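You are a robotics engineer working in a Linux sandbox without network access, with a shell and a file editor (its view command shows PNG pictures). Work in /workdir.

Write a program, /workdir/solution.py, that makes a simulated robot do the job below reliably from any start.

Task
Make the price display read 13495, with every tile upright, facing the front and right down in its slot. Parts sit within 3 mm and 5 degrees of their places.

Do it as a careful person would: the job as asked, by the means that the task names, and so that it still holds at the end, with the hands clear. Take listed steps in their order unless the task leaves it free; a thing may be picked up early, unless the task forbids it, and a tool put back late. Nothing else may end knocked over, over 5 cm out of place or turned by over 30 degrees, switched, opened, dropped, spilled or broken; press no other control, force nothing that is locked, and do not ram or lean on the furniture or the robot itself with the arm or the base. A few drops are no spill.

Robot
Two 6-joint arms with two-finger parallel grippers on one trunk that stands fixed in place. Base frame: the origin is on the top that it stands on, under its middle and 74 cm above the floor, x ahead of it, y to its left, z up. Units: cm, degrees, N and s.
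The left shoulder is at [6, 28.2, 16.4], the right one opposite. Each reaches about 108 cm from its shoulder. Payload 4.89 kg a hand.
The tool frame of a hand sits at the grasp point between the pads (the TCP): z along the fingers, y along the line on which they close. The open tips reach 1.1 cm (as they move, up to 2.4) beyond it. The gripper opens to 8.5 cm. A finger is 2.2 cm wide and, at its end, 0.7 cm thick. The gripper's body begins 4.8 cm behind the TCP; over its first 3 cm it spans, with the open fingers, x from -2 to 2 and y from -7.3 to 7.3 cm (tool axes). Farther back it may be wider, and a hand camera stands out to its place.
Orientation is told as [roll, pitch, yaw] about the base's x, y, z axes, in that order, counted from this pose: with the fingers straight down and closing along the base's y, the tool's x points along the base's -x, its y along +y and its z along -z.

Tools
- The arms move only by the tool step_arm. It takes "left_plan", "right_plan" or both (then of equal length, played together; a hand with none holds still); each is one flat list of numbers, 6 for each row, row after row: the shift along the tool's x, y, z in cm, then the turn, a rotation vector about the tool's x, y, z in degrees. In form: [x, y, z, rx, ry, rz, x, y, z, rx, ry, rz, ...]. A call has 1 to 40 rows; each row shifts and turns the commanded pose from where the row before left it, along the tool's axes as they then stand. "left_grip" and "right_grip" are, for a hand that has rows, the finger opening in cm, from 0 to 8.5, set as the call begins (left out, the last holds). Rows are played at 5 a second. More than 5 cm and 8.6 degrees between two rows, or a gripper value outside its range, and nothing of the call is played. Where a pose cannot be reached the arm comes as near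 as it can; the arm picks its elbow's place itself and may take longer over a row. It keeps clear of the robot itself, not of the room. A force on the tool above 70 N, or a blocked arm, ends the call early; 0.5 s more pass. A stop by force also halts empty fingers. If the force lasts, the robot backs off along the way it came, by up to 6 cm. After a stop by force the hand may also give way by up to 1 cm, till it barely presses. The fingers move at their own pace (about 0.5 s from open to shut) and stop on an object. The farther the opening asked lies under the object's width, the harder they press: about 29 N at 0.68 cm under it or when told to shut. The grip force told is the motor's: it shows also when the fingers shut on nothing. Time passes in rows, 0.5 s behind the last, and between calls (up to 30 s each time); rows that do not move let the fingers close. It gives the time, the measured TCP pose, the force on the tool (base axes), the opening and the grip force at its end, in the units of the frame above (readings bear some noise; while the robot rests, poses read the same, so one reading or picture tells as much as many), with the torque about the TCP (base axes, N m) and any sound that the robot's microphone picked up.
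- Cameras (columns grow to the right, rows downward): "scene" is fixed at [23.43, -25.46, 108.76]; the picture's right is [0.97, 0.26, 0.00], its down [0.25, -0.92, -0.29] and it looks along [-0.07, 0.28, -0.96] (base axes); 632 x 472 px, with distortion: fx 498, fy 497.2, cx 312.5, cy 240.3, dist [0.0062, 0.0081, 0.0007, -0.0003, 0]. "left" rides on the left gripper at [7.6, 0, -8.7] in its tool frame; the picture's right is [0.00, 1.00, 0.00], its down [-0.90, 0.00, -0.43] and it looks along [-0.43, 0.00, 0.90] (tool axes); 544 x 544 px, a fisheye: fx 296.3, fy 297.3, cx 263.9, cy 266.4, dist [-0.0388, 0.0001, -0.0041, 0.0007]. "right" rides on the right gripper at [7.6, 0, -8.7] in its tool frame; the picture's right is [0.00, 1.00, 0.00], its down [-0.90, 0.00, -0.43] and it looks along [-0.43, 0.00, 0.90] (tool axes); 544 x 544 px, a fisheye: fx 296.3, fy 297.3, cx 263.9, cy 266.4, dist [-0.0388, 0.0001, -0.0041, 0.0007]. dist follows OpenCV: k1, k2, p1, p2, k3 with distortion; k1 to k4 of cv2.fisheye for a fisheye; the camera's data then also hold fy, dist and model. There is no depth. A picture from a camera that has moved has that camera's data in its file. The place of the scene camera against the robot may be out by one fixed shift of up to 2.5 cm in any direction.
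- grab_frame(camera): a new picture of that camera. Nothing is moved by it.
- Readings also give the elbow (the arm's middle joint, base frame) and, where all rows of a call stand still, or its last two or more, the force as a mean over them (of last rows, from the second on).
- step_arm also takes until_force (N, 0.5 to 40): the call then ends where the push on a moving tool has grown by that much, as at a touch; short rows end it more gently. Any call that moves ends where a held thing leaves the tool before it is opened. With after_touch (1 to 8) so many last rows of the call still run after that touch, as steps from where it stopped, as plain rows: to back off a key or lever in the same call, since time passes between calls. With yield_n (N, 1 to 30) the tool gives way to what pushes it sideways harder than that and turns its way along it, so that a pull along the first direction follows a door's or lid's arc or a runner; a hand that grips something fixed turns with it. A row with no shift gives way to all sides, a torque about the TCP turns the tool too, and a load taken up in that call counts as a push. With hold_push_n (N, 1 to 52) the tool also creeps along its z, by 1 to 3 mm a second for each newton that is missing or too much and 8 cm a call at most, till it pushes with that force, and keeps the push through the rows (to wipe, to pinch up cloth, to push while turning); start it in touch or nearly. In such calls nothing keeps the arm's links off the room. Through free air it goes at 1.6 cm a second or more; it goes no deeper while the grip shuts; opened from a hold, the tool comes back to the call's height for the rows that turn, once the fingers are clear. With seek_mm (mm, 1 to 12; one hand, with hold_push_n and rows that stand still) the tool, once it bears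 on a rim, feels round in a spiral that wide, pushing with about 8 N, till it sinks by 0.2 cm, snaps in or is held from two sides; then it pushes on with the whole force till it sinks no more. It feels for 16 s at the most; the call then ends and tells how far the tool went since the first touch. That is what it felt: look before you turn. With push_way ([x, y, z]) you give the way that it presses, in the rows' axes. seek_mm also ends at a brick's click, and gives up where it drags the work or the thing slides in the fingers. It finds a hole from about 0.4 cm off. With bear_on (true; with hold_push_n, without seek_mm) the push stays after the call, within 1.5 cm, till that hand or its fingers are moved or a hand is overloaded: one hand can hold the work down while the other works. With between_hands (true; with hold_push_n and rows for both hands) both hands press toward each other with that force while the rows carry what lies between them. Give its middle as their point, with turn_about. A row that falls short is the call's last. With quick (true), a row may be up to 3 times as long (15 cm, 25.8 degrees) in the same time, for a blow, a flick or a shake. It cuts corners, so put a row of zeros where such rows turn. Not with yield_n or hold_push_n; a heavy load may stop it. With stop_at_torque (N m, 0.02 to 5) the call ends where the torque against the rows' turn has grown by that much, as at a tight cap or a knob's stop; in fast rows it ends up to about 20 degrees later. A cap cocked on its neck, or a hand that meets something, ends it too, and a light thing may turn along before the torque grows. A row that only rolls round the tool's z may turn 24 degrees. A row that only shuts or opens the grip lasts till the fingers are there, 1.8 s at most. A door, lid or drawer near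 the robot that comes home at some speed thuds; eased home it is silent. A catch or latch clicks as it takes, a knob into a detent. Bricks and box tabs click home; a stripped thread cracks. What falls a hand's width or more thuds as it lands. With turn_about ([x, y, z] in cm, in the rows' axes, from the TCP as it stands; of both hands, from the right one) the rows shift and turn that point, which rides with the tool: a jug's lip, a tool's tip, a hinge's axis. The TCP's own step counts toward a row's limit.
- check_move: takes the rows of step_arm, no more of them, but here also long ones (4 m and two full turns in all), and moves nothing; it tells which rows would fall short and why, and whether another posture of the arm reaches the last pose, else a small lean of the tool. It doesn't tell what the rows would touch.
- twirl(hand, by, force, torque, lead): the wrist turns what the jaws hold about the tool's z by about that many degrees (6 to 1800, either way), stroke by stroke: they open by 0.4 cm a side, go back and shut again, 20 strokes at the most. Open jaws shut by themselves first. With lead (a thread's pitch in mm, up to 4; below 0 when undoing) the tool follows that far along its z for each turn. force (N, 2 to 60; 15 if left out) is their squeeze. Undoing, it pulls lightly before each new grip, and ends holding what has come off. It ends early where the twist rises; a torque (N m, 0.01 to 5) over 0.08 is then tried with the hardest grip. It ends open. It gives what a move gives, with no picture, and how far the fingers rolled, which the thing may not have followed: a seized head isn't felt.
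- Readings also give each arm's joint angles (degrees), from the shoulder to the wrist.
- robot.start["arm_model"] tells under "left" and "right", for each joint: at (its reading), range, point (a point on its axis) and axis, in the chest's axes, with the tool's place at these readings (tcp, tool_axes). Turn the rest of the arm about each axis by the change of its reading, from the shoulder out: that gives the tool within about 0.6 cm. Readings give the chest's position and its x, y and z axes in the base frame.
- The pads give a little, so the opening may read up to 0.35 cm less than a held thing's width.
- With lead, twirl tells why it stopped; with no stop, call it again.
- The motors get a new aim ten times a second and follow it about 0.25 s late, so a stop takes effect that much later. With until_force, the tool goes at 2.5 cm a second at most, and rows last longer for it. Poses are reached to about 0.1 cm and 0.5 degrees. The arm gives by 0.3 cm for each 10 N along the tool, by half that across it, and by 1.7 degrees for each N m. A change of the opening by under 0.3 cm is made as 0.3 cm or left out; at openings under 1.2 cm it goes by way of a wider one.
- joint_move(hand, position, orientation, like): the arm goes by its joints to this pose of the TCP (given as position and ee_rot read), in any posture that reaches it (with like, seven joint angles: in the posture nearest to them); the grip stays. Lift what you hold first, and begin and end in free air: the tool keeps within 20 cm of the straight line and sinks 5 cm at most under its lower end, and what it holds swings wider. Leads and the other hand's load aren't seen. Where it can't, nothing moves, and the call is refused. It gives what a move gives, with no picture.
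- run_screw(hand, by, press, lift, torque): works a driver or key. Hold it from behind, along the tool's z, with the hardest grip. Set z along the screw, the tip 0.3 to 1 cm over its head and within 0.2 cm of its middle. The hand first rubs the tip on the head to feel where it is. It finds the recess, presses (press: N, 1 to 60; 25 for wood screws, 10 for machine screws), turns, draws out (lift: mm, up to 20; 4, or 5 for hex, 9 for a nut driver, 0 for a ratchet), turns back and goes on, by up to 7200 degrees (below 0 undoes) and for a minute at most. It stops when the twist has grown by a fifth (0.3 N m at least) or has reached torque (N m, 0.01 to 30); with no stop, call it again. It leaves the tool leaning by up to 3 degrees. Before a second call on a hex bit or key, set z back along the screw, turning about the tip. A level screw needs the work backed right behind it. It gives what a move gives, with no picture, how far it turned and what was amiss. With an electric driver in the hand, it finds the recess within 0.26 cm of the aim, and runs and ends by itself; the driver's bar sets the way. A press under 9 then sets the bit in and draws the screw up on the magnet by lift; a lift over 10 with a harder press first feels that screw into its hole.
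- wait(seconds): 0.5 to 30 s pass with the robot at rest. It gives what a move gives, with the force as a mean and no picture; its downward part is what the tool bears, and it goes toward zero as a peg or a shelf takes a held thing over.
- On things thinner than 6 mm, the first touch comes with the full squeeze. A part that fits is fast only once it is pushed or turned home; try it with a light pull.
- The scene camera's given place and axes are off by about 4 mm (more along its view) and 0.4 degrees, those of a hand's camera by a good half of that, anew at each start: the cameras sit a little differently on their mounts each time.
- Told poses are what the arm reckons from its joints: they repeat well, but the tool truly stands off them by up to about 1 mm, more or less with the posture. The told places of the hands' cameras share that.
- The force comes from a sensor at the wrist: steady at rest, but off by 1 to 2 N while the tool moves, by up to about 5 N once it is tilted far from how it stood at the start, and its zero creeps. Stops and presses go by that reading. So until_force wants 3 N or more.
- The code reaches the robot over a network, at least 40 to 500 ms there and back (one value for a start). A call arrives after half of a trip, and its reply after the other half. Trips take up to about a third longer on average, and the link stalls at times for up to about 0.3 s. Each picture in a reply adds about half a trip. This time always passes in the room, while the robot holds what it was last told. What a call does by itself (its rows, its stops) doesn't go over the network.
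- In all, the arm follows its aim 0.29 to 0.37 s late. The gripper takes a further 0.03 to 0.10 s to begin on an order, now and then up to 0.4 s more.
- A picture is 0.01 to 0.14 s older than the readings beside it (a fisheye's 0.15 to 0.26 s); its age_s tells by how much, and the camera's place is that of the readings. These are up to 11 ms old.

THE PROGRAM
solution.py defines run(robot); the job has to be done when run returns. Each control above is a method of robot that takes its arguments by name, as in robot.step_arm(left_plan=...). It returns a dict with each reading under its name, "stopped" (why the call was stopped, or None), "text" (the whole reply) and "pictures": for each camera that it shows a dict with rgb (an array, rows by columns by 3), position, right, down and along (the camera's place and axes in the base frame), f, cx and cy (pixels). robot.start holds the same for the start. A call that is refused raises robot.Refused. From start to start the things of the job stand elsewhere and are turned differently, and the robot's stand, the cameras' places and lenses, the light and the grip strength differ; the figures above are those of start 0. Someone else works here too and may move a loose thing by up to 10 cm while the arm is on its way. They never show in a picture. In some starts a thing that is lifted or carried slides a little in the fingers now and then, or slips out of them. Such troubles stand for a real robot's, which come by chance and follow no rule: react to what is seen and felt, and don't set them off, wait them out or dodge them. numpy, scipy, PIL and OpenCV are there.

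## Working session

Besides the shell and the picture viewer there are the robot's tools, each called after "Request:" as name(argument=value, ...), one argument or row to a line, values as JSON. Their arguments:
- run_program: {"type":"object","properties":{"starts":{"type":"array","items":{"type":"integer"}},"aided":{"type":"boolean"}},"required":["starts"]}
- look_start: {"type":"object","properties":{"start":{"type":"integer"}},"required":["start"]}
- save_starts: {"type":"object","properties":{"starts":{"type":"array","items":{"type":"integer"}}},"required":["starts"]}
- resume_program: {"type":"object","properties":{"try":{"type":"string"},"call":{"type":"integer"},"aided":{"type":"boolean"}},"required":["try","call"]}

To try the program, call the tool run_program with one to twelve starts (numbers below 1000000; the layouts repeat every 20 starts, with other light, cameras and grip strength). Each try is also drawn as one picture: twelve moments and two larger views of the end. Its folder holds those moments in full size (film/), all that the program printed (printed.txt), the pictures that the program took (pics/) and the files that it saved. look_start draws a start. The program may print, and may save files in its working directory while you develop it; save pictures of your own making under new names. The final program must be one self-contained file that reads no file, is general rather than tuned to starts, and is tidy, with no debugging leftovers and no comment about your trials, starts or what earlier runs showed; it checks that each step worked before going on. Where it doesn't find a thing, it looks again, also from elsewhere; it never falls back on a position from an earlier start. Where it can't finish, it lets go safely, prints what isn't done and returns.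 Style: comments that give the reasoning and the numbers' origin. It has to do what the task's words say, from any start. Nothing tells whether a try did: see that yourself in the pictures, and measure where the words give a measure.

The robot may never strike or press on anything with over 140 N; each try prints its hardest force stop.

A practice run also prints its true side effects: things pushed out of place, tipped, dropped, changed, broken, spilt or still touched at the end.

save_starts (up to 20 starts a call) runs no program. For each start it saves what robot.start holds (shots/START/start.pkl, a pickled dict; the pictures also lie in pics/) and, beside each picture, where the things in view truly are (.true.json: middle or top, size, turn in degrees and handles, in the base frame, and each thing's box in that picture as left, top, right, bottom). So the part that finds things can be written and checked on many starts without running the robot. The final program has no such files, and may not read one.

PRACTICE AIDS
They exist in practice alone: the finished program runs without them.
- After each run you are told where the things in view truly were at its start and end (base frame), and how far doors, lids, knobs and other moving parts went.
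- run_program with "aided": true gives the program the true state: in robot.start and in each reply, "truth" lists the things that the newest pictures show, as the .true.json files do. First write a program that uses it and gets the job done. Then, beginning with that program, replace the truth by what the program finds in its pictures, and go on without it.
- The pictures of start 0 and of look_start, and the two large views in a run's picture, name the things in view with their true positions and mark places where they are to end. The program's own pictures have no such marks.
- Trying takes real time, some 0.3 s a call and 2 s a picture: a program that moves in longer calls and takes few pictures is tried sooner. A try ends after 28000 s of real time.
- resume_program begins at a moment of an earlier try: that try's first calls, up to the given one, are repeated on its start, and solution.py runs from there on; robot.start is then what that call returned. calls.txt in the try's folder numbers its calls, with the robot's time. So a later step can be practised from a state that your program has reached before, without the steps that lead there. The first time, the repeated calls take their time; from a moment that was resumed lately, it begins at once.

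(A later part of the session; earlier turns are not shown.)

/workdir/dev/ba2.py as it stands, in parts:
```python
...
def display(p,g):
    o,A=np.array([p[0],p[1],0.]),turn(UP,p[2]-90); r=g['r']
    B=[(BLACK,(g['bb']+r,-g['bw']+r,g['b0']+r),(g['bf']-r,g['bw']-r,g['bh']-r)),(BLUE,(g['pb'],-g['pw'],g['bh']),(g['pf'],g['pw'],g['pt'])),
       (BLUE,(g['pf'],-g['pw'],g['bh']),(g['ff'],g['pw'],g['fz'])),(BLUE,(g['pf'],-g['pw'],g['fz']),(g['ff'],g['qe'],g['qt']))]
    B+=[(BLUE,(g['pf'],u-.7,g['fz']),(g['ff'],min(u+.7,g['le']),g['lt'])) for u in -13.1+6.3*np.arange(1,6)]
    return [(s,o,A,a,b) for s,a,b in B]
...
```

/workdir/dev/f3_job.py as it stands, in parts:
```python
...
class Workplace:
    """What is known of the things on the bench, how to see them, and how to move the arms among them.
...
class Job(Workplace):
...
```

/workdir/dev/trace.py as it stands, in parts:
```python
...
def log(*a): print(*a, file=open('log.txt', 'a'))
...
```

```bash
cd /workdir; cat dev/f2_vision.py
```

```text
# ---------------------------------------------------------------------------------------------------- seeing shapes

# What things are made of, and roughly its colour. No edge is looked for beside what is IGNORED.
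BENCH, BLACK, BLUE, WHITE, WOOD, IGNORED = range(6)
COLOUR = np.array([[150, 155, 155], [40, 40, 42], [20, 45, 115], [235, 235, 230], [185, 135, 75], [0, 0, 0]], float)


class Shape:
    """Boxes, each given as (stuff, origin, axes, low corner, high corner)."""

    def __init__(self, boxes):
        self.stuff, self.origin, self.axes, self.low, self.high = (np.array(column) for column in zip(*boxes))

    def hit(self, eye, points):
        """For the rays from the eye through the points: the stuff met first, and where (1 is at the point)."""
        start = np.einsum('mba,mb->ma', self.axes, eye - self.origin)
        rays = ((points - eye) @ self.axes.transpose(1, 0, 2).reshape(3, -1)).reshape(len(points), -1, 3) + 1e-12
        a, b = (self.low - start) / rays, (self.high - start) / rays
        enter, leave = np.minimum(a, b).max(2), np.maximum(a, b).min(2)
        enter[(enter > leave) | (enter < 0)] = np.inf
        first = enter.min(1)
        return np.where(np.isfinite(first), self.stuff[enter.argmin(1)], BENCH), first

    def outline(self, spacing=0.7):
        """Samples along all edges: their box, their place in it (0 to 1 by axis), the axis that the edge follows."""
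        samples = []
        for box, size in enumerate(self.high - self.low):
            for axis, corner in product(range(3), product((0.0, 1.0), repeat=2)):
                count = int(size[axis] / spacing + 0.5)
                samples += [(box, *np.insert(corner, axis, (k + 0.5) / count), axis) for k in range(count)]
        samples = np.array(samples)
        return samples[:, 0].astype(int), samples[:, 1:4], samples[:, 4].astype(int)

    def points(self, box, place):
        local = self.low[box] + place * (self.high - self.low)[box]
        return self.origin[box] + np.einsum('nab,nb->na', self.axes[box], local)


class View:
    """A picture of a hand camera.

    The camera's place is reckoned from the TCP's and from a mount: the shift and the rotation vector by which the
    camera sits off its nominal place. What is seen and where the fingers go then share the arm's own errors.
    """

    def __init__(self, side, picture, point, axes, opening):
        self.side, self.point, self.axes, self.lens = side, point, axes, picture
        self.image = picture['rgb'].astype(np.float32)
        # The gripper's body, its fingers and a tile between them hide part of the picture.
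        self.hand = [(IGNORED, point, axes, (-2.5, -9, -8), (2.5, 9, -2))]
        for y in (opening / 2 - 0.2, -opening / 2 - 2.2):
            self.hand.append((IGNORED, point, axes, (-1.3, y, -5), (1.3, y + 2.4, 2.7)))
        if abs(opening - THICKNESS) < 0.25:
            self.hand.append((IGNORED, point, axes, (-8, -0.45, 0), (7, 0.45, 14)))

    def eye(self, mount):
        return self.point + self.axes @ (LENS_AT + mount[:3])

    def facing(self, mount):
        return self.axes @ Rotation.from_rotvec(mount[3:], degrees=True).as_matrix() @ LENS_AXES

    def bend(self, angle):
        """OpenCV's fisheye model; its polynomial is held beyond the rim of the picture."""
        return angle * np.polyval([*self.lens['dist'][::-1], 1], np.minimum(angle, 1.2) ** 2)

    def pixels(self, points, mount):
        local = (points - self.eye(mount)) @ self.facing(mount)
        off = np.hypot(local[..., 0], local[..., 1]) + 1e-9
        flat = local[..., :2] * (self.bend(np.arctan2(off, local[..., 2])) / off)[..., None]
        return flat * [self.lens['f'], self.lens['fy']] + [self.lens['cx'], self.lens['cy']]

    def rays(self, pixels, mount):
        flat = (pixels - [self.lens['cx'], self.lens['cy']]) / [self.lens['f'], self.lens['fy']]
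        bent, angles = np.linalg.norm(flat, axis=-1, keepdims=True) + 1e-9, np.linspace(0, 1.2, 100)
        angle = np.interp(bent, self.bend(angles), angles)
        return np.c_[flat / bent * np.sin(angle), np.cos(angle)] @ self.facing(mount).T

    def inside(self, pixels):
        """The fisheye's circle lies whole within the 544 px of the picture up to this radius."""
        return np.linalg.norm(pixels - [self.lens['cx'], self.lens['cy']], axis=-1) < 255

    def colours(self, pixels):
        flat = pixels.reshape(-1, pixels.shape[-2], 2).astype(np.float32)
        return cv2.remap(self.image, flat, None, cv2.INTER_CUBIC).reshape(*pixels.shape[:-1], 3)

    def edges(self, mount, shape, scene, samples, reach):
        """Look for a shape's outline within reach pixels of where it should be.

        Gives the box, place, pixel and edge normal of the samples that were found, and how many should show.
        """
        box, place, axis = samples
        eye, points, along = self.eye(mount), shape.points(box, place), shape.axes[box, :, axis]
        pixels = self.pixels(points, mount)
        across = np.cross(points - eye, along)      # scaled to one pixel
        across *= (np.linalg.norm(points - eye, axis=1) / np.linalg.norm(across, axis=1) / self.lens['f'])[:, None]
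        # An edge shows where nothing hides it and it parts two stuffs that reach on for 2 px to either side.
        seen = np.flatnonzero(self.inside(pixels))
        if len(seen):
            seen = seen[scene.hit(eye, points[seen])[1] > 0.998]
        if len(seen):
            far_a, a, b, far_b = (scene.hit(eye, points[seen] + k * across[seen])[0] for k in (-2, -0.1, 0.1, 2))
            clean = (a != b) & (a == far_a) & (b == far_b) & (a != IGNORED) & (b != IGNORED)
            seen, a, b = seen[clean], a[clean], b[clean]
        box, place, points, pixels, along, across = (v[seen] for v in (box, place, points, pixels, along, across))
        if not len(seen):
            return box, place, pixels, pixels, 0
        tangent = self.pixels(points + 0.01 * along, mount) - pixels
        tangent /= np.linalg.norm(tangent, axis=1)[:, None]
        normal = tangent[:, ::-1] * [1, -1]
        normal *= np.sign(np.sum(normal * (self.pixels(points + across, mount) - pixels), 1))[:, None]
        offsets = np.arange(-reach - 2, reach + 2.1, 0.5)
        line = pixels[:, None] + offsets[:, None] * normal[:, None]
        profiles = np.mean([self.colours(line + k * tangent[:, None]) for k in (-1, 0, 1)], 0)
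        shift, sharp = find_steps(profiles, offsets, a, b)
        return box[sharp], place[sharp], (pixels + shift[:, None] * normal)[sharp], normal[sharp], len(seen)

    def ink(self, mount, centre, right, up, half_width, half_height):
        """How much darker than its ground a patch of a plane is, as seen square on, GRAIN cm to the pixel."""
        across, down = (np.arange(-round(h / GRAIN), round(h / GRAIN) + 1) * GRAIN for h in (half_width, half_height))
        pixels = self.pixels(centre + across[None, :, None] * right - down[:, None, None] * up, mount)
        face = self.colours(pixels)[..., 0] * self.inside(pixels)
        ground = cv2.morphologyEx(face, cv2.MORPH_CLOSE, np.ones((13, 13)))     # 2 cm: wider than any stroke
        return (ground - face) / (ground + 20)


def find_steps(profiles, offsets, a, b):
    """Where in each row of colours stuff a gives way to stuff b, and whether there is a clear step at all."""
    contrast = COLOUR[b] - COLOUR[a]
    dark_a, dark_b = np.isin(a, (BLACK, BLUE)), np.isin(b, (BLACK, BLUE))
    # Blue and black differ by their tint; which is brighter depends on the light.
    way = contrast - (dark_a & dark_b)[:, None] * contrast.mean(1, keepdims=True)
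    level = np.einsum('nkc,nc->nk', profiles, way) / np.sum(way * contrast, 1)[:, None]
    slope = 2 * gaussian_filter1d(level, 1.2, axis=1, order=1, mode='nearest')
    # A tile in shade is darker than the bench, so any change of colour counts there.
    tile = (a == WHITE) | (b == WHITE)
    slope[tile] = np.linalg.norm(gaussian_filter1d(profiles[tile], 1.2, axis=1, order=1, mode='nearest'), axis=2) / 50
    # The steepest place, with the nearer ones favoured, refined by a parabola through its neighbours.
    peak = 4 + np.argmax((slope * (1 - 0.5 * (offsets / offsets[-1]) ** 2))[:, 4:-4], axis=1)
    before, top, after = (slope[np.arange(len(peak)), peak + k] for k in (-1, 0, 1))
    shift = offsets[peak] + 0.25 * np.clip((after - before) / np.maximum(2 * top - before - after, 1e-6), -2, 2)
    # The lens blurs light, not grey levels, which moves an edge by about 0.4 px into its dark side.
    return shift - 0.4 * (1 * dark_b - dark_a), (top > 0.05) & (top >= np.maximum(before, after))


def fit(views, model, guess, spread, others, reaches):
    """Move a model's outline onto the edges in the pictures, looking within fewer pixels in each round.

    model(x) gives boxes and camera mounts; spread says how far x may be from the guess; others may hide the boxes.
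    Gives x and the share of the outline that lies within a pixel of an edge (less, if little of it is in view).
    """
    guess = np.array(guess, float)
    x, samples, stiffness = guess.copy(), Shape(model(guess)[0]).outline(), np.power(spread, -2.0)

    def misses(y):
        boxes, mounts = model(y)
        shape = Shape(boxes)
        return np.concatenate([np.sum((view.pixels(shape.points(box, place), mounts[view.side]) - pixels) * normal, 1)
                               for view, (box, place, pixels, normal, _) in zip(views, found)])

    for reach in reaches:
        boxes, mounts = model(x)
        found = [view.edges(mounts[view.side], Shape(boxes), Shape([*boxes, *view.hand, *others]), samples, reach)
                 for view in views]
        slopes = np.array([(misses(x + 1e-3 * e) - misses(x)) / 1e-3 for e in np.eye(len(x))])
        for scale in (1, 0.5, 0.25, 0.25):      # Cauchy weights, narrowed step by step, shed the stray edges
            miss = misses(x)
            weighted = slopes / (1 + (miss / (scale * reach)) ** 2)
            x -= np.linalg.solve(weighted @ slopes.T + np.diag(stiffness), weighted @ miss + stiffness * (x - guess))
    return x, np.sum(np.abs(misses(x)) < 1) / (sum(count for *_, count in found) + 20)


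def display_boxes(place):
    """The display at (x, y, yaw): its foot, back plate, lower strip, currency field and the slots' dividers."""
    parts = [(BLACK, (-5.25, -19.15, 0.4), (5.25, 19.15, 1.4)), (BLUE, (-0.6, -19.2, 1.4), (-0.2, 19.2, MOUTH_Z)),
             (BLUE, (-0.2, -19.2, 1.4), (0.8, 19.2, 5.4)), (BLUE, (-0.2, -19.2, 5.4), (0.8, -12.4, MOUTH_Z))]
    dividers = FIRST_SLOT + SLOT_PITCH * (np.arange(5) + 0.5)
    parts += [(BLUE, (-0.2, right - 0.7, 5.4), (0.8, right + 0.7, MOUTH_Z)) for right in dividers]
    return [(stuff, np.array([*place[:2], 0]), turn(UP, place[2] - 90), low, high) for stuff, low, high in parts]


def bench_grid(xs, ys):
    return np.stack(np.meshgrid(xs, ys, 0, indexing='ij'), -1)[:, :, 0]


def seek_line(grid, weights, half, yaws):
    """(score, x, y, yaw) of the line, 2 * half long, with the most weight on it and the least just beyond it."""
    cell = grid[1, 0, 0] - grid[0, 0, 0]
    along, middle, lines = np.arange(-1.2 * half, 1.2 * half, cell / 2), int(1.2 * half / cell) + 2, []
    on_line = np.abs(along) < half
    for yaw in yaws:
        kernel = np.zeros((2 * middle + 1, 2 * middle + 1))
        cells = np.round(middle + along[:, None] * turn(UP, yaw)[:2, 0] / cell).astype(int)
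        np.add.at(kernel, tuple(cells.T), np.where(on_line, 1, -1) / on_line.sum())
        score = cv2.filter2D(weights, -1, kernel, borderType=cv2.BORDER_CONSTANT)
        lines.append((score.max(), *grid[np.unravel_index(score.argmax(), score.shape)][:2], yaw))
    return max(lines)


def seek_display(views, mounts):
    """A score (0 to 1) and rough place of the display: a line, as long as it, that is blue up to its height."""
    grid, blue = bench_grid(np.arange(-10, 70, 0.5), np.arange(-60, 70, 0.5)), 0
    levels = [(z, 0.1) for z in np.linspace(2, 12, 10)] + [(0, -0.3), (13.5, -0.3)]
    for view, (z, weight) in product(views, levels):
        pixels = view.pixels(grid + z * UP, mounts[view.side])
        rgb = view.colours(pixels)
        # The plate has about twice as much blue as red or green; a colour cast gives under a fifth more.
        excess = (rgb[..., 2] - rgb[..., :2].max(-1)) / (rgb[..., 2] + 20)
        blue += weight * np.clip(4 * (excess - 0.2), 0, 1) * view.inside(pixels) / len(views)
    score, *place = seek_line(grid, blue, 19.2, range(44, 137, 2))      # its front is within 45 degrees of the tiles'
    return score, np.array(place)


def find_corner(view, mount, corner):
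    """How far under its expected place the lower corner of a held tile shows; 0 if it does not show.

    The camera sees the tile edge on, as a white strip that ends at that corner.
    """
    drops, sideways = np.arange(-3, 5, 0.025), np.arange(-0.7, 0.71, 0.025)
    points = corner - drops[:, None, None] * UP + sideways[:, None] * view.axes[:, 1]
    level = gaussian_filter(view.colours(view.pixels(points, mount)) @ [1.0, 0.5, -0.5], (8, 1.5), mode='nearest')
    strip = level[:, np.abs(sideways) < 0.13].mean(1) - level[:, np.abs(sideways) > 0.45].mean(1)
    fall = strip[:-24] - strip[24:]     # over 0.6 cm; grain and shading make well under 18 grey levels of that
    return drops[12 + fall.argmax()] if fall.max() > 18 else 0.0


def tile_shaped(view, mount):
    """Guesses (centre, axes) for tiles that lie anyhow: light, even patches that a tile's face would just fill."""
    steep = np.sqrt(sum(gaussian_filter(view.image, (1, 1, 0), order) ** 2 for order in ((1, 0, 0), (0, 1, 0))).sum(2))
    rectangle = np.array([[1, 1, 0], [-1, 1, 0], [-1, -1, 0], [1, -1, 0]]) * HALF_TILE[[1, 2, 0]]
    guesses = []
    for limit in (2, 4, 8, 16):     # grey levels a pixel: white on a light bench is faint, white on black strong
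        even = cv2.morphologyEx((steep < limit).astype(np.uint8), cv2.MORPH_OPEN, np.ones((3, 3)))
        _, labels, stats, _ = cv2.connectedComponentsWithStats(even, connectivity=4)
        # A face covers from some 150 px, seen aslant, to 15000 px, seen square on from 18 cm.
        for label in np.flatnonzero((stats[:, 4] > 150) & (stats[:, 4] < 15000)):
            patch = cv2.dilate((labels == label).astype(np.uint8), np.ones((5, 5)))
            rim = cv2.findContours(patch, cv2.RETR_EXTERNAL, cv2.CHAIN_APPROX_NONE)[0][0][:, 0]
            if view.image[patch > 0].mean() < 80 or not view.inside(rim).all():
                continue
            # Edges are straight in the picture of a pinhole camera that is aimed at the patch.
            rays = view.rays(rim, mount)
            facing = Rotation.align_vectors(rays.mean(0), UP)[0].as_matrix()
            local = rays @ facing
            hull = cv2.convexHull((local[:, :2] / local[:, 2:]).astype(np.float32))
            corners = cv2.approxPolyN(hull, 4)[0]
            if len(corners) != 4 or cv2.contourArea(hull) < 0.85 * cv2.contourArea(corners):
                continue
            for first in (0, 1):
                _, *solutions = cv2.solvePnPGeneric(np.roll(rectangle, first, 0), corners.astype(float), np.eye(3),
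                                                    None, flags=cv2.SOLVEPNP_IPPE)
                for rotation, shift, error in zip(*solutions):
                    centre = view.eye(mount) + facing @ shift[:, 0]
                    axes = (facing @ cv2.Rodrigues(rotation)[0])[:, [2, 0, 1]]
                    # Within 3 px of a tile's corners, and resting on the bench or on something low.
                    if error[0] * view.lens['f'] < 3 and -3 < centre[2] - np.abs(axes[2]) @ HALF_TILE < 5:
                        guesses.append((centre, axes))
    return guesses


def fit_tile(views, mounts, centre, axes, others):
    """(share, centre, axes) of a loose tile near a guess. Its upper face is fitted, as its sides hardly show."""
    def model(x):
        half, rotation = HALF_TILE * [0.02, 1, 1], Rotation.from_rotvec(x[3:], degrees=True).as_matrix()
        return [(WHITE, centre + x[:3], rotation @ axes, -half, half)], mounts

    x, share = fit(views, model, np.zeros(6), [1.5] * 3 + [10] * 3, others, (10, 6, 3, 2))
    _, face, turned, *_ = model(x)[0][0]
    seen_side = np.mean([np.sign((view.eye(mounts[view.side]) - face) @ turned[:, 0]) for view in views])
    middle = face - HALF_TILE[0] * seen_side * turned[:, 0]
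    if middle[2] - np.abs(turned[2]) @ HALF_TILE < -0.6:    # partly within the bench: no tile
        share = 0
    elif middle[2] < 0.6 and abs(turned[2, 0]) > np.cos(np.radians(5)):     # nothing is so low as to prop it
        middle[2] = HALF_TILE[0]
        turned = Rotation.align_vectors(np.sign(turned[2, 0]) * UP, turned[:, 0])[0].as_matrix() @ turned
    return share, middle, turned


def fit_edgewise(views, mounts, spot, ground, others):
    """(share, centre, axes) of a tile that stands on a long edge near a spot, on a ground of this height.

    Its faces are mostly shaded or hidden, but its upper edge is a thin line that is white in all views.
    """
    def model(x):
        centre, axes = np.array([*x[:2], ground + HALF_TILE[1]]), turn(UP, x[2])[:, [1, 2, 0]]
        return [(WHITE, centre, axes, -HALF_TILE, HALF_TILE)], mounts

    grid, white = bench_grid(*(np.arange(-20, 20, 0.2) + middle for middle in spot)), 0
    for view in views:
        pixels = view.pixels(grid + (ground + WIDTH) * UP, mounts[view.side])
        grey = view.colours(pixels).min(-1)
        white += view.inside(pixels) * (grey / (np.percentile(grey, 99.5) + 1)) ** 3    # the cube dims the bench
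    thin = cv2.morphologyEx(white, cv2.MORPH_TOPHAT, np.ones((7, 7)))
    line = np.array(seek_line(grid, thin, HALF_TILE[2], range(0, 180, 2))[1:])
    # An end that is in shade lets the line slide along itself by up to 2 cm.
    guesses = [line + along * turn(UP, line[2])[:, 0] for along in (-2, 0, 2)]
    x, share = max((fit(views, model, guess, [1, 1, 3], others, (6, 3, 2)) for guess in guesses), key=lambda r: r[1])
    return share, *model(x)[0][0][1:3]


def same_place(a, b, reach):
    """Whether two (centre, axes) are within reach and 16 degrees of one another, half turns aside."""
    return np.linalg.norm(a[0] - b[0]) < reach and np.abs(np.sum(a[1] * b[1], 0)).min() > 0.96


# ---------------------------------------------------------------------------------------------------- reading digits

GRAIN = 0.15                            # cm to the pixel of a tile's face; about what the cameras resolve
HALF_DIGIT = np.array([16, 20]) * GRAIN
# The middle lines of the digits' strokes, traced from the typeface: x, y, x, y, ... in mm from the tile's middle.
STROKES = [
    [[0, 20, 8, 16, 12, 5, 12, -8, 8, -20, 0, -23, -8, -20, -12, -8, -12, 5, -8, 16, 0, 20]],
    [[-11, 13, 2, 20, 2, -22], [-11, -22, 14, -23]],
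    [[-13, 12, -6, 19, 0, 19, 8, 18, 12, 9, 8, 1, -7, -12, -14, -23, 13, -24]],
    [[-13, 13, -7, 19, 1, 20, 9, 17, 11, 9, 5, -1, -2, -1, 8, -4, 13, -13, 9, -21, -1, -24, -10, -21, -13, -16]],
    [[8, -24, 8, 19, 4, 20, -16, -13, 15, -14]],
    [[11, 20, -11, 19, -11, -1, -3, 2, 6, 2, 12, -3, 13, -14, 8, -21, -1, -24, -9, -21, -12, -17]],
    [[-10, -10, -10, -1, 3, 2, 11, -1, 14, -12, 10, -21, 1, -24, -8, -21, -12, -10, -12, 5, -8, 16, -1, 20, 8, 19,
      12, 15]],
    [[-13, 19, 13, 18, 4, 2, -3, -13, -5, -24]],
    [[-4, -1, -8, 1, -12, 11, -9, 18, 0, 20, 9, 18, 12, 11, 8, 1, -3, -1, -8, -2, -14, -12, -10, -21, 0, -24, 10, -21,
      13, -12, 9, -3, 4, 0]],
    [[10, 6, 10, -3, -3, -6, -11, -3, -14, 8, -10, 17, -1, 20, 8, 17, 12, 6, 12, -9, 8, -20, 1, -24, -8, -23,
      -12, -19]]]
# The half turns that leave a tile's outline as it is.
ALIKE = [frame([0, 0, 0], np.diag(signs)) for signs in ([1, 1, 1], [1, -1, -1], [-1, 1, -1], [-1, -1, 1])]


def draw_digit(strokes):
    """Drawn at 10 px to the mm with strokes 8.2 mm wide, then shrunk to GRAIN and blurred as by the lens."""
    sheet = np.zeros((41 * 15, 33 * 15), np.float32)
    lines = [(np.reshape(stroke, (-1, 2)) * [10, -10] + [247, 307]).astype(np.int32) for stroke in strokes]
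    cv2.polylines(sheet, lines, False, 0.75, 82)
    return cv2.GaussianBlur(cv2.resize(sheet, (33, 41), interpolation=cv2.INTER_AREA), (0, 0), 0.7)


DIGITS = [draw_digit(strokes) for strokes in STROKES]


def match_digits(view, mount, centre, right, up, slack):
    """Correlations by digit, row and column, within a slack (across, up) of the centre of a face.

    A digit correlates with itself by over 0.9 where its plane is known, and with clutter by under 0.6.
    """
    ink = view.ink(mount, centre, right, up, *(HALF_DIGIT + slack))
    return np.array([cv2.matchTemplate(ink + 1, digit, cv2.TM_CCOEFF_NORMED) for digit in DIGITS])


def behind_face(eye, ray):
    """The centre of a racked tile, from the ray to the middle of its face."""
    return eye + ray * (RACKED_Z - eye[2]) / ray[2] - [HALF_TILE[0], 0, 0]


def seek_tiles(view, mount):
    """(score, digit, centre) of racked tiles: planes along y are tried at every cm of x."""
    eye, sights = view.eye(mount), []
    for x in np.arange(10, eye[0] - 8, 1.0):
        centre = np.array([x, eye[1], RACKED_Z])
        scores = match_digits(view, mount, centre, np.array([0, 1, 0]), UP, (45, 0.6))
        best = scores.max((0, 1))
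        for column in np.flatnonzero((best > 0.8) & (best == maximum_filter1d(best, 31))):
            digit, row = np.unravel_index(scores[:, :, column].argmax(), scores.shape[:2])
            ray = centre + GRAIN * np.array([0, column - len(best) // 2, scores.shape[1] // 2 - row]) - eye
            sights.append((best[column], int(digit), behind_face(eye, ray)))
    return sights


def align_digit(view, mount, digit, centre, axes, spread):
    """Shift and turn a tile, within spread, till its face shows the digit best. Gives centre, axes, correlation."""
    def moved(x):
        return centre + axes @ x[:3], axes @ Rotation.from_rotvec(x[3:], degrees=True).as_matrix()

    def standard(image):
        return (image - image.mean()) / (image.std() + 1e-3)

    def misses(x):
        middle, turned = moved(x)
        front, right, up = turned.T
        face = view.ink(mount, middle + HALF_TILE[0] * front, right, up, *HALF_DIGIT)
        return np.r_[(standard(face) - standard(DIGITS[digit])).ravel(), x / spread]

    x = np.zeros(6)
    for _ in range(8):
        slopes = np.array([(misses(x + e) - misses(x - e)) / (2 * e.sum()) for e in np.diag([0.03] * 3 + [0.5] * 3)])
        x -= np.linalg.solve(slopes @ slopes.T, slopes @ misses(x))
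    return *moved(x), 1 - np.mean(misses(x)[:-6] ** 2) / 2


def read_tile(views, mounts, tile):
    """The digit on a loose tile, or None, and its frame turned so that the digit stands upright on the front.

    The price has no 6, so what looks like one is a 9 on its head.
    """
    sights = [(0.7, None, tile)]
    for view, turned in product(views, tile @ ALIKE):
        mount, (front, right, up, centre) = mounts[view.side], turned[:3].T
        if unit(view.eye(mount) - centre) @ front > 0.3:
            scores = match_digits(view, mount, centre + HALF_TILE[0] * front, right, up, (0.9, 0.9))
            sights += [(scores[digit].max(), digit, turned) for digit in range(10) if digit != 6]
    return max(sights, key=lambda sight: sight[0])[1:]
```

```bash
cd /workdir; cat dev/build.sh; cat dev/trace.py; cat dev/e_hook.py; cat dev/rsum.py
```

```text
#!/bin/bash
cd /workdir; cat dev/f1_motion.py dev/f2_vision.py dev/f3_job.py "$@" > solution.py; python -c "import solution" && wc -l solution.py; rm -rf __pycache__


import pickle, sys
def log(*a): print(*a, file=open('log.txt', 'a'))
np.set_printoptions(suppress=True, linewidth=200)
def _caller():
    f = sys._getframe(2)
    while f.f_code.co_name in ('carry', 'travel', '<listcomp>', '<genexpr>', '_w', 'view_display', 'survey'): f = f.f_back
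    return f.f_code.co_name
def _wrap(owner, name, after):
    inner = owner[name] if isinstance(owner, dict) else getattr(owner, name)
    def _w(*a, **k):
        r = inner(*a, **k)
        after(r, _caller(), *a, **k)
        return r
    if isinstance(owner, dict): owner[name] = _w
    else: setattr(owner, name, _w)
_last = {}
_wrap(Arm, 'read', lambda r, c, arm, reply: _last.update(reply=reply))
def _moved(r, c, arm, *way, **k):
    q = _last['reply']
    log('move', arm.side, c, way[-1].round(2), '->', arm.point, q[arm.side + '_ee_rot'], 'F', q[arm.side + '_force'], 'op', arm.opening, 't', q['clock'], (q['stopped'] or '')[:40], 'MISS' if not r and not q['stopped'] else '', q.get('sound', ''))
    if c == 'insert' and not r and k.get('until_force') == TOUCH: log('BLOCKED')
    if c == 'draw_clear' and 'hold_push_n' in k: log('=== drag')
_wrap(Arm, 'move', _moved)
def _look(self, arm):
    r = self.robot.grab_frame(camera=arm.side)
    tag = {'view_spot': 'lost', 'face_display': 'read', 'sight_foot': 'front', 'insert': 'hover', 'calibrate': 'cal', 'read_held': 'turn'}.get(sys._getframe(1).f_code.co_name) or (lambda: _caller())()
    pic = dict(r['pictures'][arm.side]); pic['rgb'] = cv2.imencode('.png', pic['rgb'])[1]
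    pickle.dump(dict(tag=tag, side=arm.side, pic=pic, truth=r.get('truth'), point=arm.point, axes=arm.axes, pose=arm.pose, opening=arm.opening), open('shots.pkl', 'ab'))
    return View(arm.side, r['pictures'][arm.side], arm.point, arm.axes, arm.opening)
Workplace.look = _look
G = globals()
_fits = []
_wrap(G, 'fit', lambda r, c, v, m, g, *a: _fits.append((r[1], r[0], g, len(v))) if c == 'refit_display' else None)
def _refitted(r, c, *a, **k):
    share, x, g, n = max(_fits, key=lambda f: f[0]); _fits.clear()
    log('calibrated', x.round(2), round(share, 2), n) if c == 'calibrate' else log('refit', (x - g)[:3].round(2), x[:3].round(2), 'share', round(share, 2))
_wrap(Workplace, 'refit_display', _refitted)
_wrap(G, 'seek_display', lambda r, c, *a: log('seek', round(r[0], 2), r[1]))
_wrap(G, 'find_corner', lambda r, c, *a: log('drop', round(r, 2)))
_wrap(G, 'fit_tile', lambda r, c, *a: log('fitted', round(r[0], 2), r[1].round(1)) if r[0] > 0.6 else None)
_wrap(G, 'read_tile', lambda r, c, *a: log('read tile', r[0]))
_wrap(G, 'align_digit', lambda r, c, v, m, d, *a: log('inspect', d, round(r[2], 2), r[0].round(2), Rotation.from_matrix(r[1]).as_rotvec(degrees=True).round(1)) if c == 'inspect' else None)
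_wrap(Workplace, 'note_tiles', lambda r, c, j, v: log('tiles', {d: h.round(1).tolist() for d, h in j.homes.items()}))
_wrap(Workplace, 'read_display', lambda r, c, j: log('heights', {s: round(float(h), 2) for s, h in j.heights.items()}))
_wrap(Workplace, 'seek_loose', lambda r, c, j, d, s: log('found', d if r[1] else None, r[0][:3].T.round(2).tolist()))
_wrap(Job, 'plan', lambda r, c, j, s: log('=== plan', s, r[0].side, r[1]))
_wrap(Job, 'plan_pickup', lambda r, c, j, s, t: r and log('=== pickup', r[0].side, r[1][2].round(1), r[2]))
_wrap(Job, 'pass_on', lambda r, c, j, a, s: log('passed', r.side, r.held[:3].T.round(1).tolist()))
_wrap(Job, 'meet', lambda r, c, j, a, v: log('meet', c, None if r is None else r.round()))
_wrap(Job, 'insert', lambda r, c, *a: log('lowered' if r else 'NOT IN'))
_wrap(Job, 'lay_down', lambda r, c, *a: log('put back'))
_wrap(Job, 'press_home', lambda r, c, *a: log('pressed'))
def _setback(self, why):
    Exception.__init__(self, why); log('SETBACK', why)
Setback.__init__ = _setback

_sight = Job.sight_foot
def _dropping(self, arm, slot, hold, height_known):
    if not hasattr(self, 'dropped'):
        self.dropped, self.rng = set(), np.random.default_rng(int(abs(self.display[0]) * 1000) + SEED)
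        self.slots = self.rng.choice(5, COUNT, replace=False)
    if slot not in self.dropped and slot in self.slots and len(self.heights) == slot:
        self.dropped.add(slot)
        show = self.showing_pose(foot_of(arm.held), slot, hold); top = raised(arm.pose, show[2])
        way = between(arm.pose, top, 3, 8) + between(top, show, 3, 8)
        k = self.rng.integers(2, len(way) - 1)
        self.carry(arm, *way[:k], step=3.1)
        arm.move(*way[k:k + 3], step=3.1, grip=1.0, rest=1)
        log('DROP', PRICE[slot], arm.point, k, len(way))
        self.carry(arm, arm.pose, grip=0.0, rest=2)
    return _sight(self, arm, slot, hold, height_known)
Job.sight_foot = _dropping
SEED, COUNT, TRIES = 2, 2, 10
import sys,glob,re,os,math
for d in sorted(glob.glob(f'/workdir/runs/{sys.argv[1]}_start*'),key=lambda d:int(d.split('start')[1])):
    L=open(d+'/log.txt').read().split('\n'); out=''; nv=0
    for i,l in enumerate(L):
        if l.startswith('DROP'): out+='\n  L%d drop '%i+l[5]+': '
        elif l.startswith('SETBACK') and 'slipped' in l: out+='s@%d '%i
        elif l.startswith('SETBACK') and 'does not stand' in l: pass
        elif l.startswith('SETBACK'): out+='!'+l[8:40].replace('the ','')+'@%d! '%i
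        elif l.startswith('move') and ' view_spot ' in l and ' 70. ' not in l: nv+=1
        elif l.startswith('found'):
            A=eval(l[l.index('['):])
            out+='F%d(%s z%.1f tilt%d roll%d) '%(nv,l.split()[1][0],A[3][2],math.degrees(math.acos(min(1,abs(A[2][2])))),math.degrees(math.asin(min(1,abs(A[1][2]))))); nv=0
        elif l.startswith('=== pickup'): out+='P'+l.split(']')[1].split()[0]+' '
        elif l.startswith('=== drag'): out+='DRAG '
        elif l.startswith('passed'): out+='pass '
        elif l.startswith('lowered'): out+='ok '
        elif l.startswith('NOT IN'): out+='NOTIN '
        elif l.startswith('BLOCKED'): out+='B '
        elif l.startswith('put back'): out+='LAY '
        elif l.startswith('pressed'): out+='PRESS '
        elif 'MISS' in l and 'draw_clear' not in l: out+='MISS@%d '%i
    sh=[float(l.split()[-1]) for l in L if l.startswith('refit')]; cal=[l.split()[-2] for l in L if l.startswith('calibrated')]
    print(d.split('start')[-1],open(d+'/printed.txt').read().strip().split('\n')[-1][:24],'cal',*cal,'min',min(sh[1:] or [0]),'|',out.strip())
```

```bash
cd /workdir; cat > dev/e_move.py <<'EOF'

# test hook: the belief about the display is shifted, which is what a moved display amounts to
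def _shake(self, when):
    if not hasattr(self, 'rng'):
        self.rng = np.random.default_rng(int(abs(self.display[0]) * 1000))
        self.todo = {int(s): w for s, w in zip(self.rng.choice(5, 3, replace=False), ('sight', 'after', 'read'))}
        self.proud = int(self.rng.integers(5))
    if self.todo.get(len(self.heights)) == when:
        del self.todo[len(self.heights)]
        a, r = self.rng.uniform(0, 6.28), self.rng.uniform(1, 9)
        d = np.array([0.6 * r * np.cos(a), r * np.sin(a), self.rng.uniform(-10, 10)])
        log('SETBACK SHAKE', when, d.round(1))
        self.display = self.display + d
_sight = Job.sight_foot
def _sight_moved(self, *a, **k):
    _shake(self, 'sight')
    return _sight(self, *a, **k)
Job.sight_foot = _sight_moved
_refit = Workplace.refit_display
def _refit_moved(self, views, *a, **k):
    r = _refit(self, views, *a, **k)
    if self.active.held is not None and len(views) == 1 and r: _shake(self, 'after')
    return r
Workplace.refit_display = _refit_moved
_readd = Workplace.read_display
def _read_moved(self):
    _shake(self, 'read')
    _readd(self)
    if self.proud in self.heights:
        self.heights[self.proud] = 0.5; self.proud = None
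Workplace.read_display = _read_moved
EOF
dev/build.sh dev/trace.py dev/e_move.py
```

```text
1512 solution.py
```

Request:
run_program(
  starts=[62,63,64,65,66,67],
)

```text
start 62: the program ran to its end; ended at 1498 s after 443 calls; force stops 0; side effects: none; picture: runs/023_start62/film.png
truly, at the start (base frame, cm): price display middle [20.3, 4.8, 6.2], turned 94.0 degrees; digit one tile middle [33.8, 19.7, 5.8], turned 90.0 degrees; digit three tile middle [34.2, 42.2, 5.8], turned 90.0 degrees; digit four tile middle [34.2, -7.3, 5.8], turned 90.0 degrees; digit nine tile middle [34.2, -22.3, 5.8], turned 90.0 degrees; digit five tile middle [33.8, 34.7, 5.8], turned 90.0 degrees; digit seven tile middle [33.8, 0.3, 5.8], turned 90.0 degrees; digit two tile middle [34.2, -14.8, 5.8], turned 90.0 degrees; digit eight tile middle [33.8, 27.2, 5.8], turned 90.0 degrees
truly, at the end (base frame, cm): price display middle [20.3, 4.8, 6.2], turned 94.0 degrees; digit one tile middle [21.2, -5.2, 10.0], turned 94.0 degrees; digit three tile middle [20.8, 1.1, 10.0], turned 94.0 degrees; digit four tile middle [20.4, 7.4, 10.0], turned 94.0 degrees; digit nine tile middle [20.0, 13.8, 10.0], turned 94.0 degrees; digit five tile middle [19.6, 20.1, 10.0], turned 94.0 degrees
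Setback: the fingers had no room beside tile 9
Setback: the fingers did not close on the tile
Setback: tile 9 is not to be seen
Setback: the fingers had no room beside tile 9
Done.

start 63: the program ran to its end; ended at 432 s after 158 calls; force stops 0; side effects: none; picture: runs/023_start63/film.png
truly, at the start (base frame, cm): price display middle [18.3, 3.1, 6.2], turned 103.0 degrees; digit one tile middle [33.8, 14.7, 5.8], turned 90.0 degrees; digit three tile middle [34.2, 37.2, 5.8], turned 90.0 degrees; digit four tile middle [34.2, -12.3, 5.8], turned 90.0 degrees; digit nine tile middle [34.2, -27.3, 5.8], turned 90.0 degrees; digit five tile middle [33.8, 29.7, 5.8], turned 90.0 degrees; digit seven tile middle [33.8, -4.7, 5.8], turned 90.0 degrees; digit two tile middle [34.2, -19.8, 5.8], turned 90.0 degrees; digit eight tile middle [33.8, 22.2, 5.8], turned 90.0 degrees
truly, at the end (base frame, cm): price display middle [18.3, 3.1, 6.2], turned 103.0 degrees; digit one tile middle [20.8, -6.6, 10.0], turned 103.0 degrees; digit three tile middle [19.4, -0.4, 10.0], turned 103.0 degrees; digit four tile middle [18.0, 5.7, 10.0], turned 103.0 degrees; digit nine tile middle [16.6, 11.9, 10.0], turned 103.0 degrees; digit five tile middle [15.2, 18.0, 10.0], turned 103.0 degrees
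Done.

start 64: the program ran to its end; ended at 1445 s after 511 calls; force stops 0; side effects: none; picture: runs/023_start64/film.png
truly, at the start (base frame, cm): price display middle [16.9, 13.1, 6.2], turned 95.0 degrees; digit one tile middle [33.8, 24.8, 5.8], turned 90.0 degrees; digit three tile middle [34.2, 47.3, 5.8], turned 90.0 degrees; digit four tile middle [34.2, -2.2, 5.8], turned 90.0 degrees; digit nine tile middle [34.2, -17.2, 5.8], turned 90.0 degrees; digit five tile middle [33.8, 39.8, 5.8], turned 90.0 degrees; digit seven tile middle [33.8, 5.3, 5.8], turned 90.0 degrees; digit two tile middle [34.2, -9.7, 5.8], turned 90.0 degrees; digit eight tile middle [33.8, 32.3, 5.8], turned 90.0 degrees
truly, at the end (base frame, cm): price display middle [16.9, 13.1, 6.2], turned 95.0 degrees; digit one tile middle [18.0, 3.1, 10.0], turned 95.0 degrees; digit three tile middle [17.4, 9.4, 10.0], turned 95.0 degrees; digit four tile middle [17.0, 15.7, 10.0], turned 95.0 degrees; digit nine tile middle [16.4, 22.0, 10.0], turned 95.0 degrees; digit five tile middle [15.8, 28.3, 10.0], turned 95.0 degrees
Setback: tile 9 is not to be seen
Setback: tile 9 is not to be seen
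Setback: tile 9 is not to be seen
Done.

start 65: the program ran to its end; ended at 407 s after 164 calls; force stops 0; side effects: none; picture: runs/023_start65/film.png
truly, at the start (base frame, cm): price display middle [24.4, -1.2, 6.2], turned 77.0 degrees; digit one tile middle [38.8, 9.8, 5.8], turned 90.0 degrees; digit three tile middle [39.2, 32.3, 5.8], turned 90.0 degrees; digit four tile middle [39.2, -17.2, 5.8], turned 90.0 degrees; digit nine tile middle [39.2, -32.2, 5.8], turned 90.0 degrees; digit five tile middle [38.8, 24.8, 5.8], turned 90.0 degrees; digit eight tile middle [38.8, 17.3, 5.8], turned 90.0 degrees; digit two tile middle [39.2, -24.7, 5.8], turned 90.0 degrees; digit seven tile middle [38.8, -9.7, 5.8], turned 90.0 degrees
truly, at the end (base frame, cm): price display middle [24.4, -1.2, 6.2], turned 77.0 degrees; digit one tile middle [22.4, -11.1, 10.0], turned 77.0 degrees; digit three tile middle [23.8, -4.9, 10.0], turned 77.0 degrees; digit four tile middle [25.2, 1.2, 10.0], turned 77.0 degrees; digit nine tile middle [26.7, 7.4, 10.0], turned 77.0 degrees; digit five tile middle [28.1, 13.6, 10.0], turned 77.0 degrees
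Done.

start 66: the program ran to its end; ended at 452 s after 176 calls; force stops 0; side effects: none; picture: runs/023_start66/film.png
truly, at the start (base frame, cm): price display middle [28.9, 1.5, 6.2], turned 81.0 degrees; digit one tile middle [43.8, 14.7, 5.8], turned 90.0 degrees; digit three tile middle [44.2, 37.2, 5.8], turned 90.0 degrees; digit four tile middle [44.2, -12.3, 5.8], turned 90.0 degrees; digit nine tile middle [44.2, -27.3, 5.8], turned 90.0 degrees; digit five tile middle [43.8, 29.7, 5.8], turned 90.0 degrees; digit eight tile middle [43.8, 22.2, 5.8], turned 90.0 degrees; digit two tile middle [44.2, -19.8, 5.8], turned 90.0 degrees; digit seven tile middle [43.8, -4.7, 5.8], turned 90.0 degrees
truly, at the end (base frame, cm): price display middle [28.9, 1.5, 6.2], turned 81.0 degrees; digit one tile middle [27.6, -8.5, 10.0], turned 81.0 degrees; digit three tile middle [28.6, -2.3, 10.0], turned 81.0 degrees; digit four tile middle [29.6, 4.0, 10.0], turned 81.0 degrees; digit nine tile middle [30.5, 10.3, 10.0], turned 81.0 degrees; digit five tile middle [31.5, 16.5, 10.0], turned 81.0 degrees
Setback: the tile slipped out of the fingers
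Done.

start 67: the program ran to its end; ended at 586 s after 249 calls; force stops 0; side effects: none; picture: runs/023_start67/film.png
truly, at the start (base frame, cm): price display middle [23.8, 1.9, 6.2], turned 76.0 degrees; digit one tile middle [38.8, 9.7, 5.8], turned 90.0 degrees; digit three tile middle [39.2, 32.2, 5.8], turned 90.0 degrees; digit four tile middle [39.2, -17.3, 5.8], turned 90.0 degrees; digit nine tile middle [39.2, -32.3, 5.8], turned 90.0 degrees; digit five tile middle [38.8, 24.7, 5.8], turned 90.0 degrees; digit eight tile middle [38.8, 17.2, 5.8], turned 90.0 degrees; digit two tile middle [39.2, -24.8, 5.8], turned 90.0 degrees; digit seven tile middle [38.8, -9.7, 5.8], turned 90.0 degrees
truly, at the end (base frame, cm): price display middle [23.8, 1.9, 6.2], turned 76.0 degrees; digit one tile middle [21.4, -7.9, 10.0], turned 76.0 degrees; digit three tile middle [23.1, -1.7, 10.0], turned 76.0 degrees; digit four tile middle [24.6, 4.4, 10.0], turned 76.0 degrees; digit nine tile middle [26.2, 10.4, 10.0], turned 76.0 degrees; digit five tile middle [25.6, 3.0, 4.3], turned -35.0 degrees
Setback: the tile slipped out of the fingers
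Setback: the tile slipped out of the fingers
Setback: the tile slipped out of the fingers
Setback: the fingers had no room beside tile 5
Setback: the fingers had no room beside tile 5
Setback: the fingers had no room beside tile 5
Setback: the fingers had no room beside tile 5
Setback: the fingers had no room beside tile 5
Setback: the fingers had no room beside tile 5
Setback: the fingers had no room beside tile 5
Setback: the fingers had no room beside tile 5
Setback: the fingers had no room beside tile 5
Setback: the fingers had no room beside tile 5
Setback: the fingers had no room beside tile 5
Not done: the digits [5] are not seen to be down in their slots.
```

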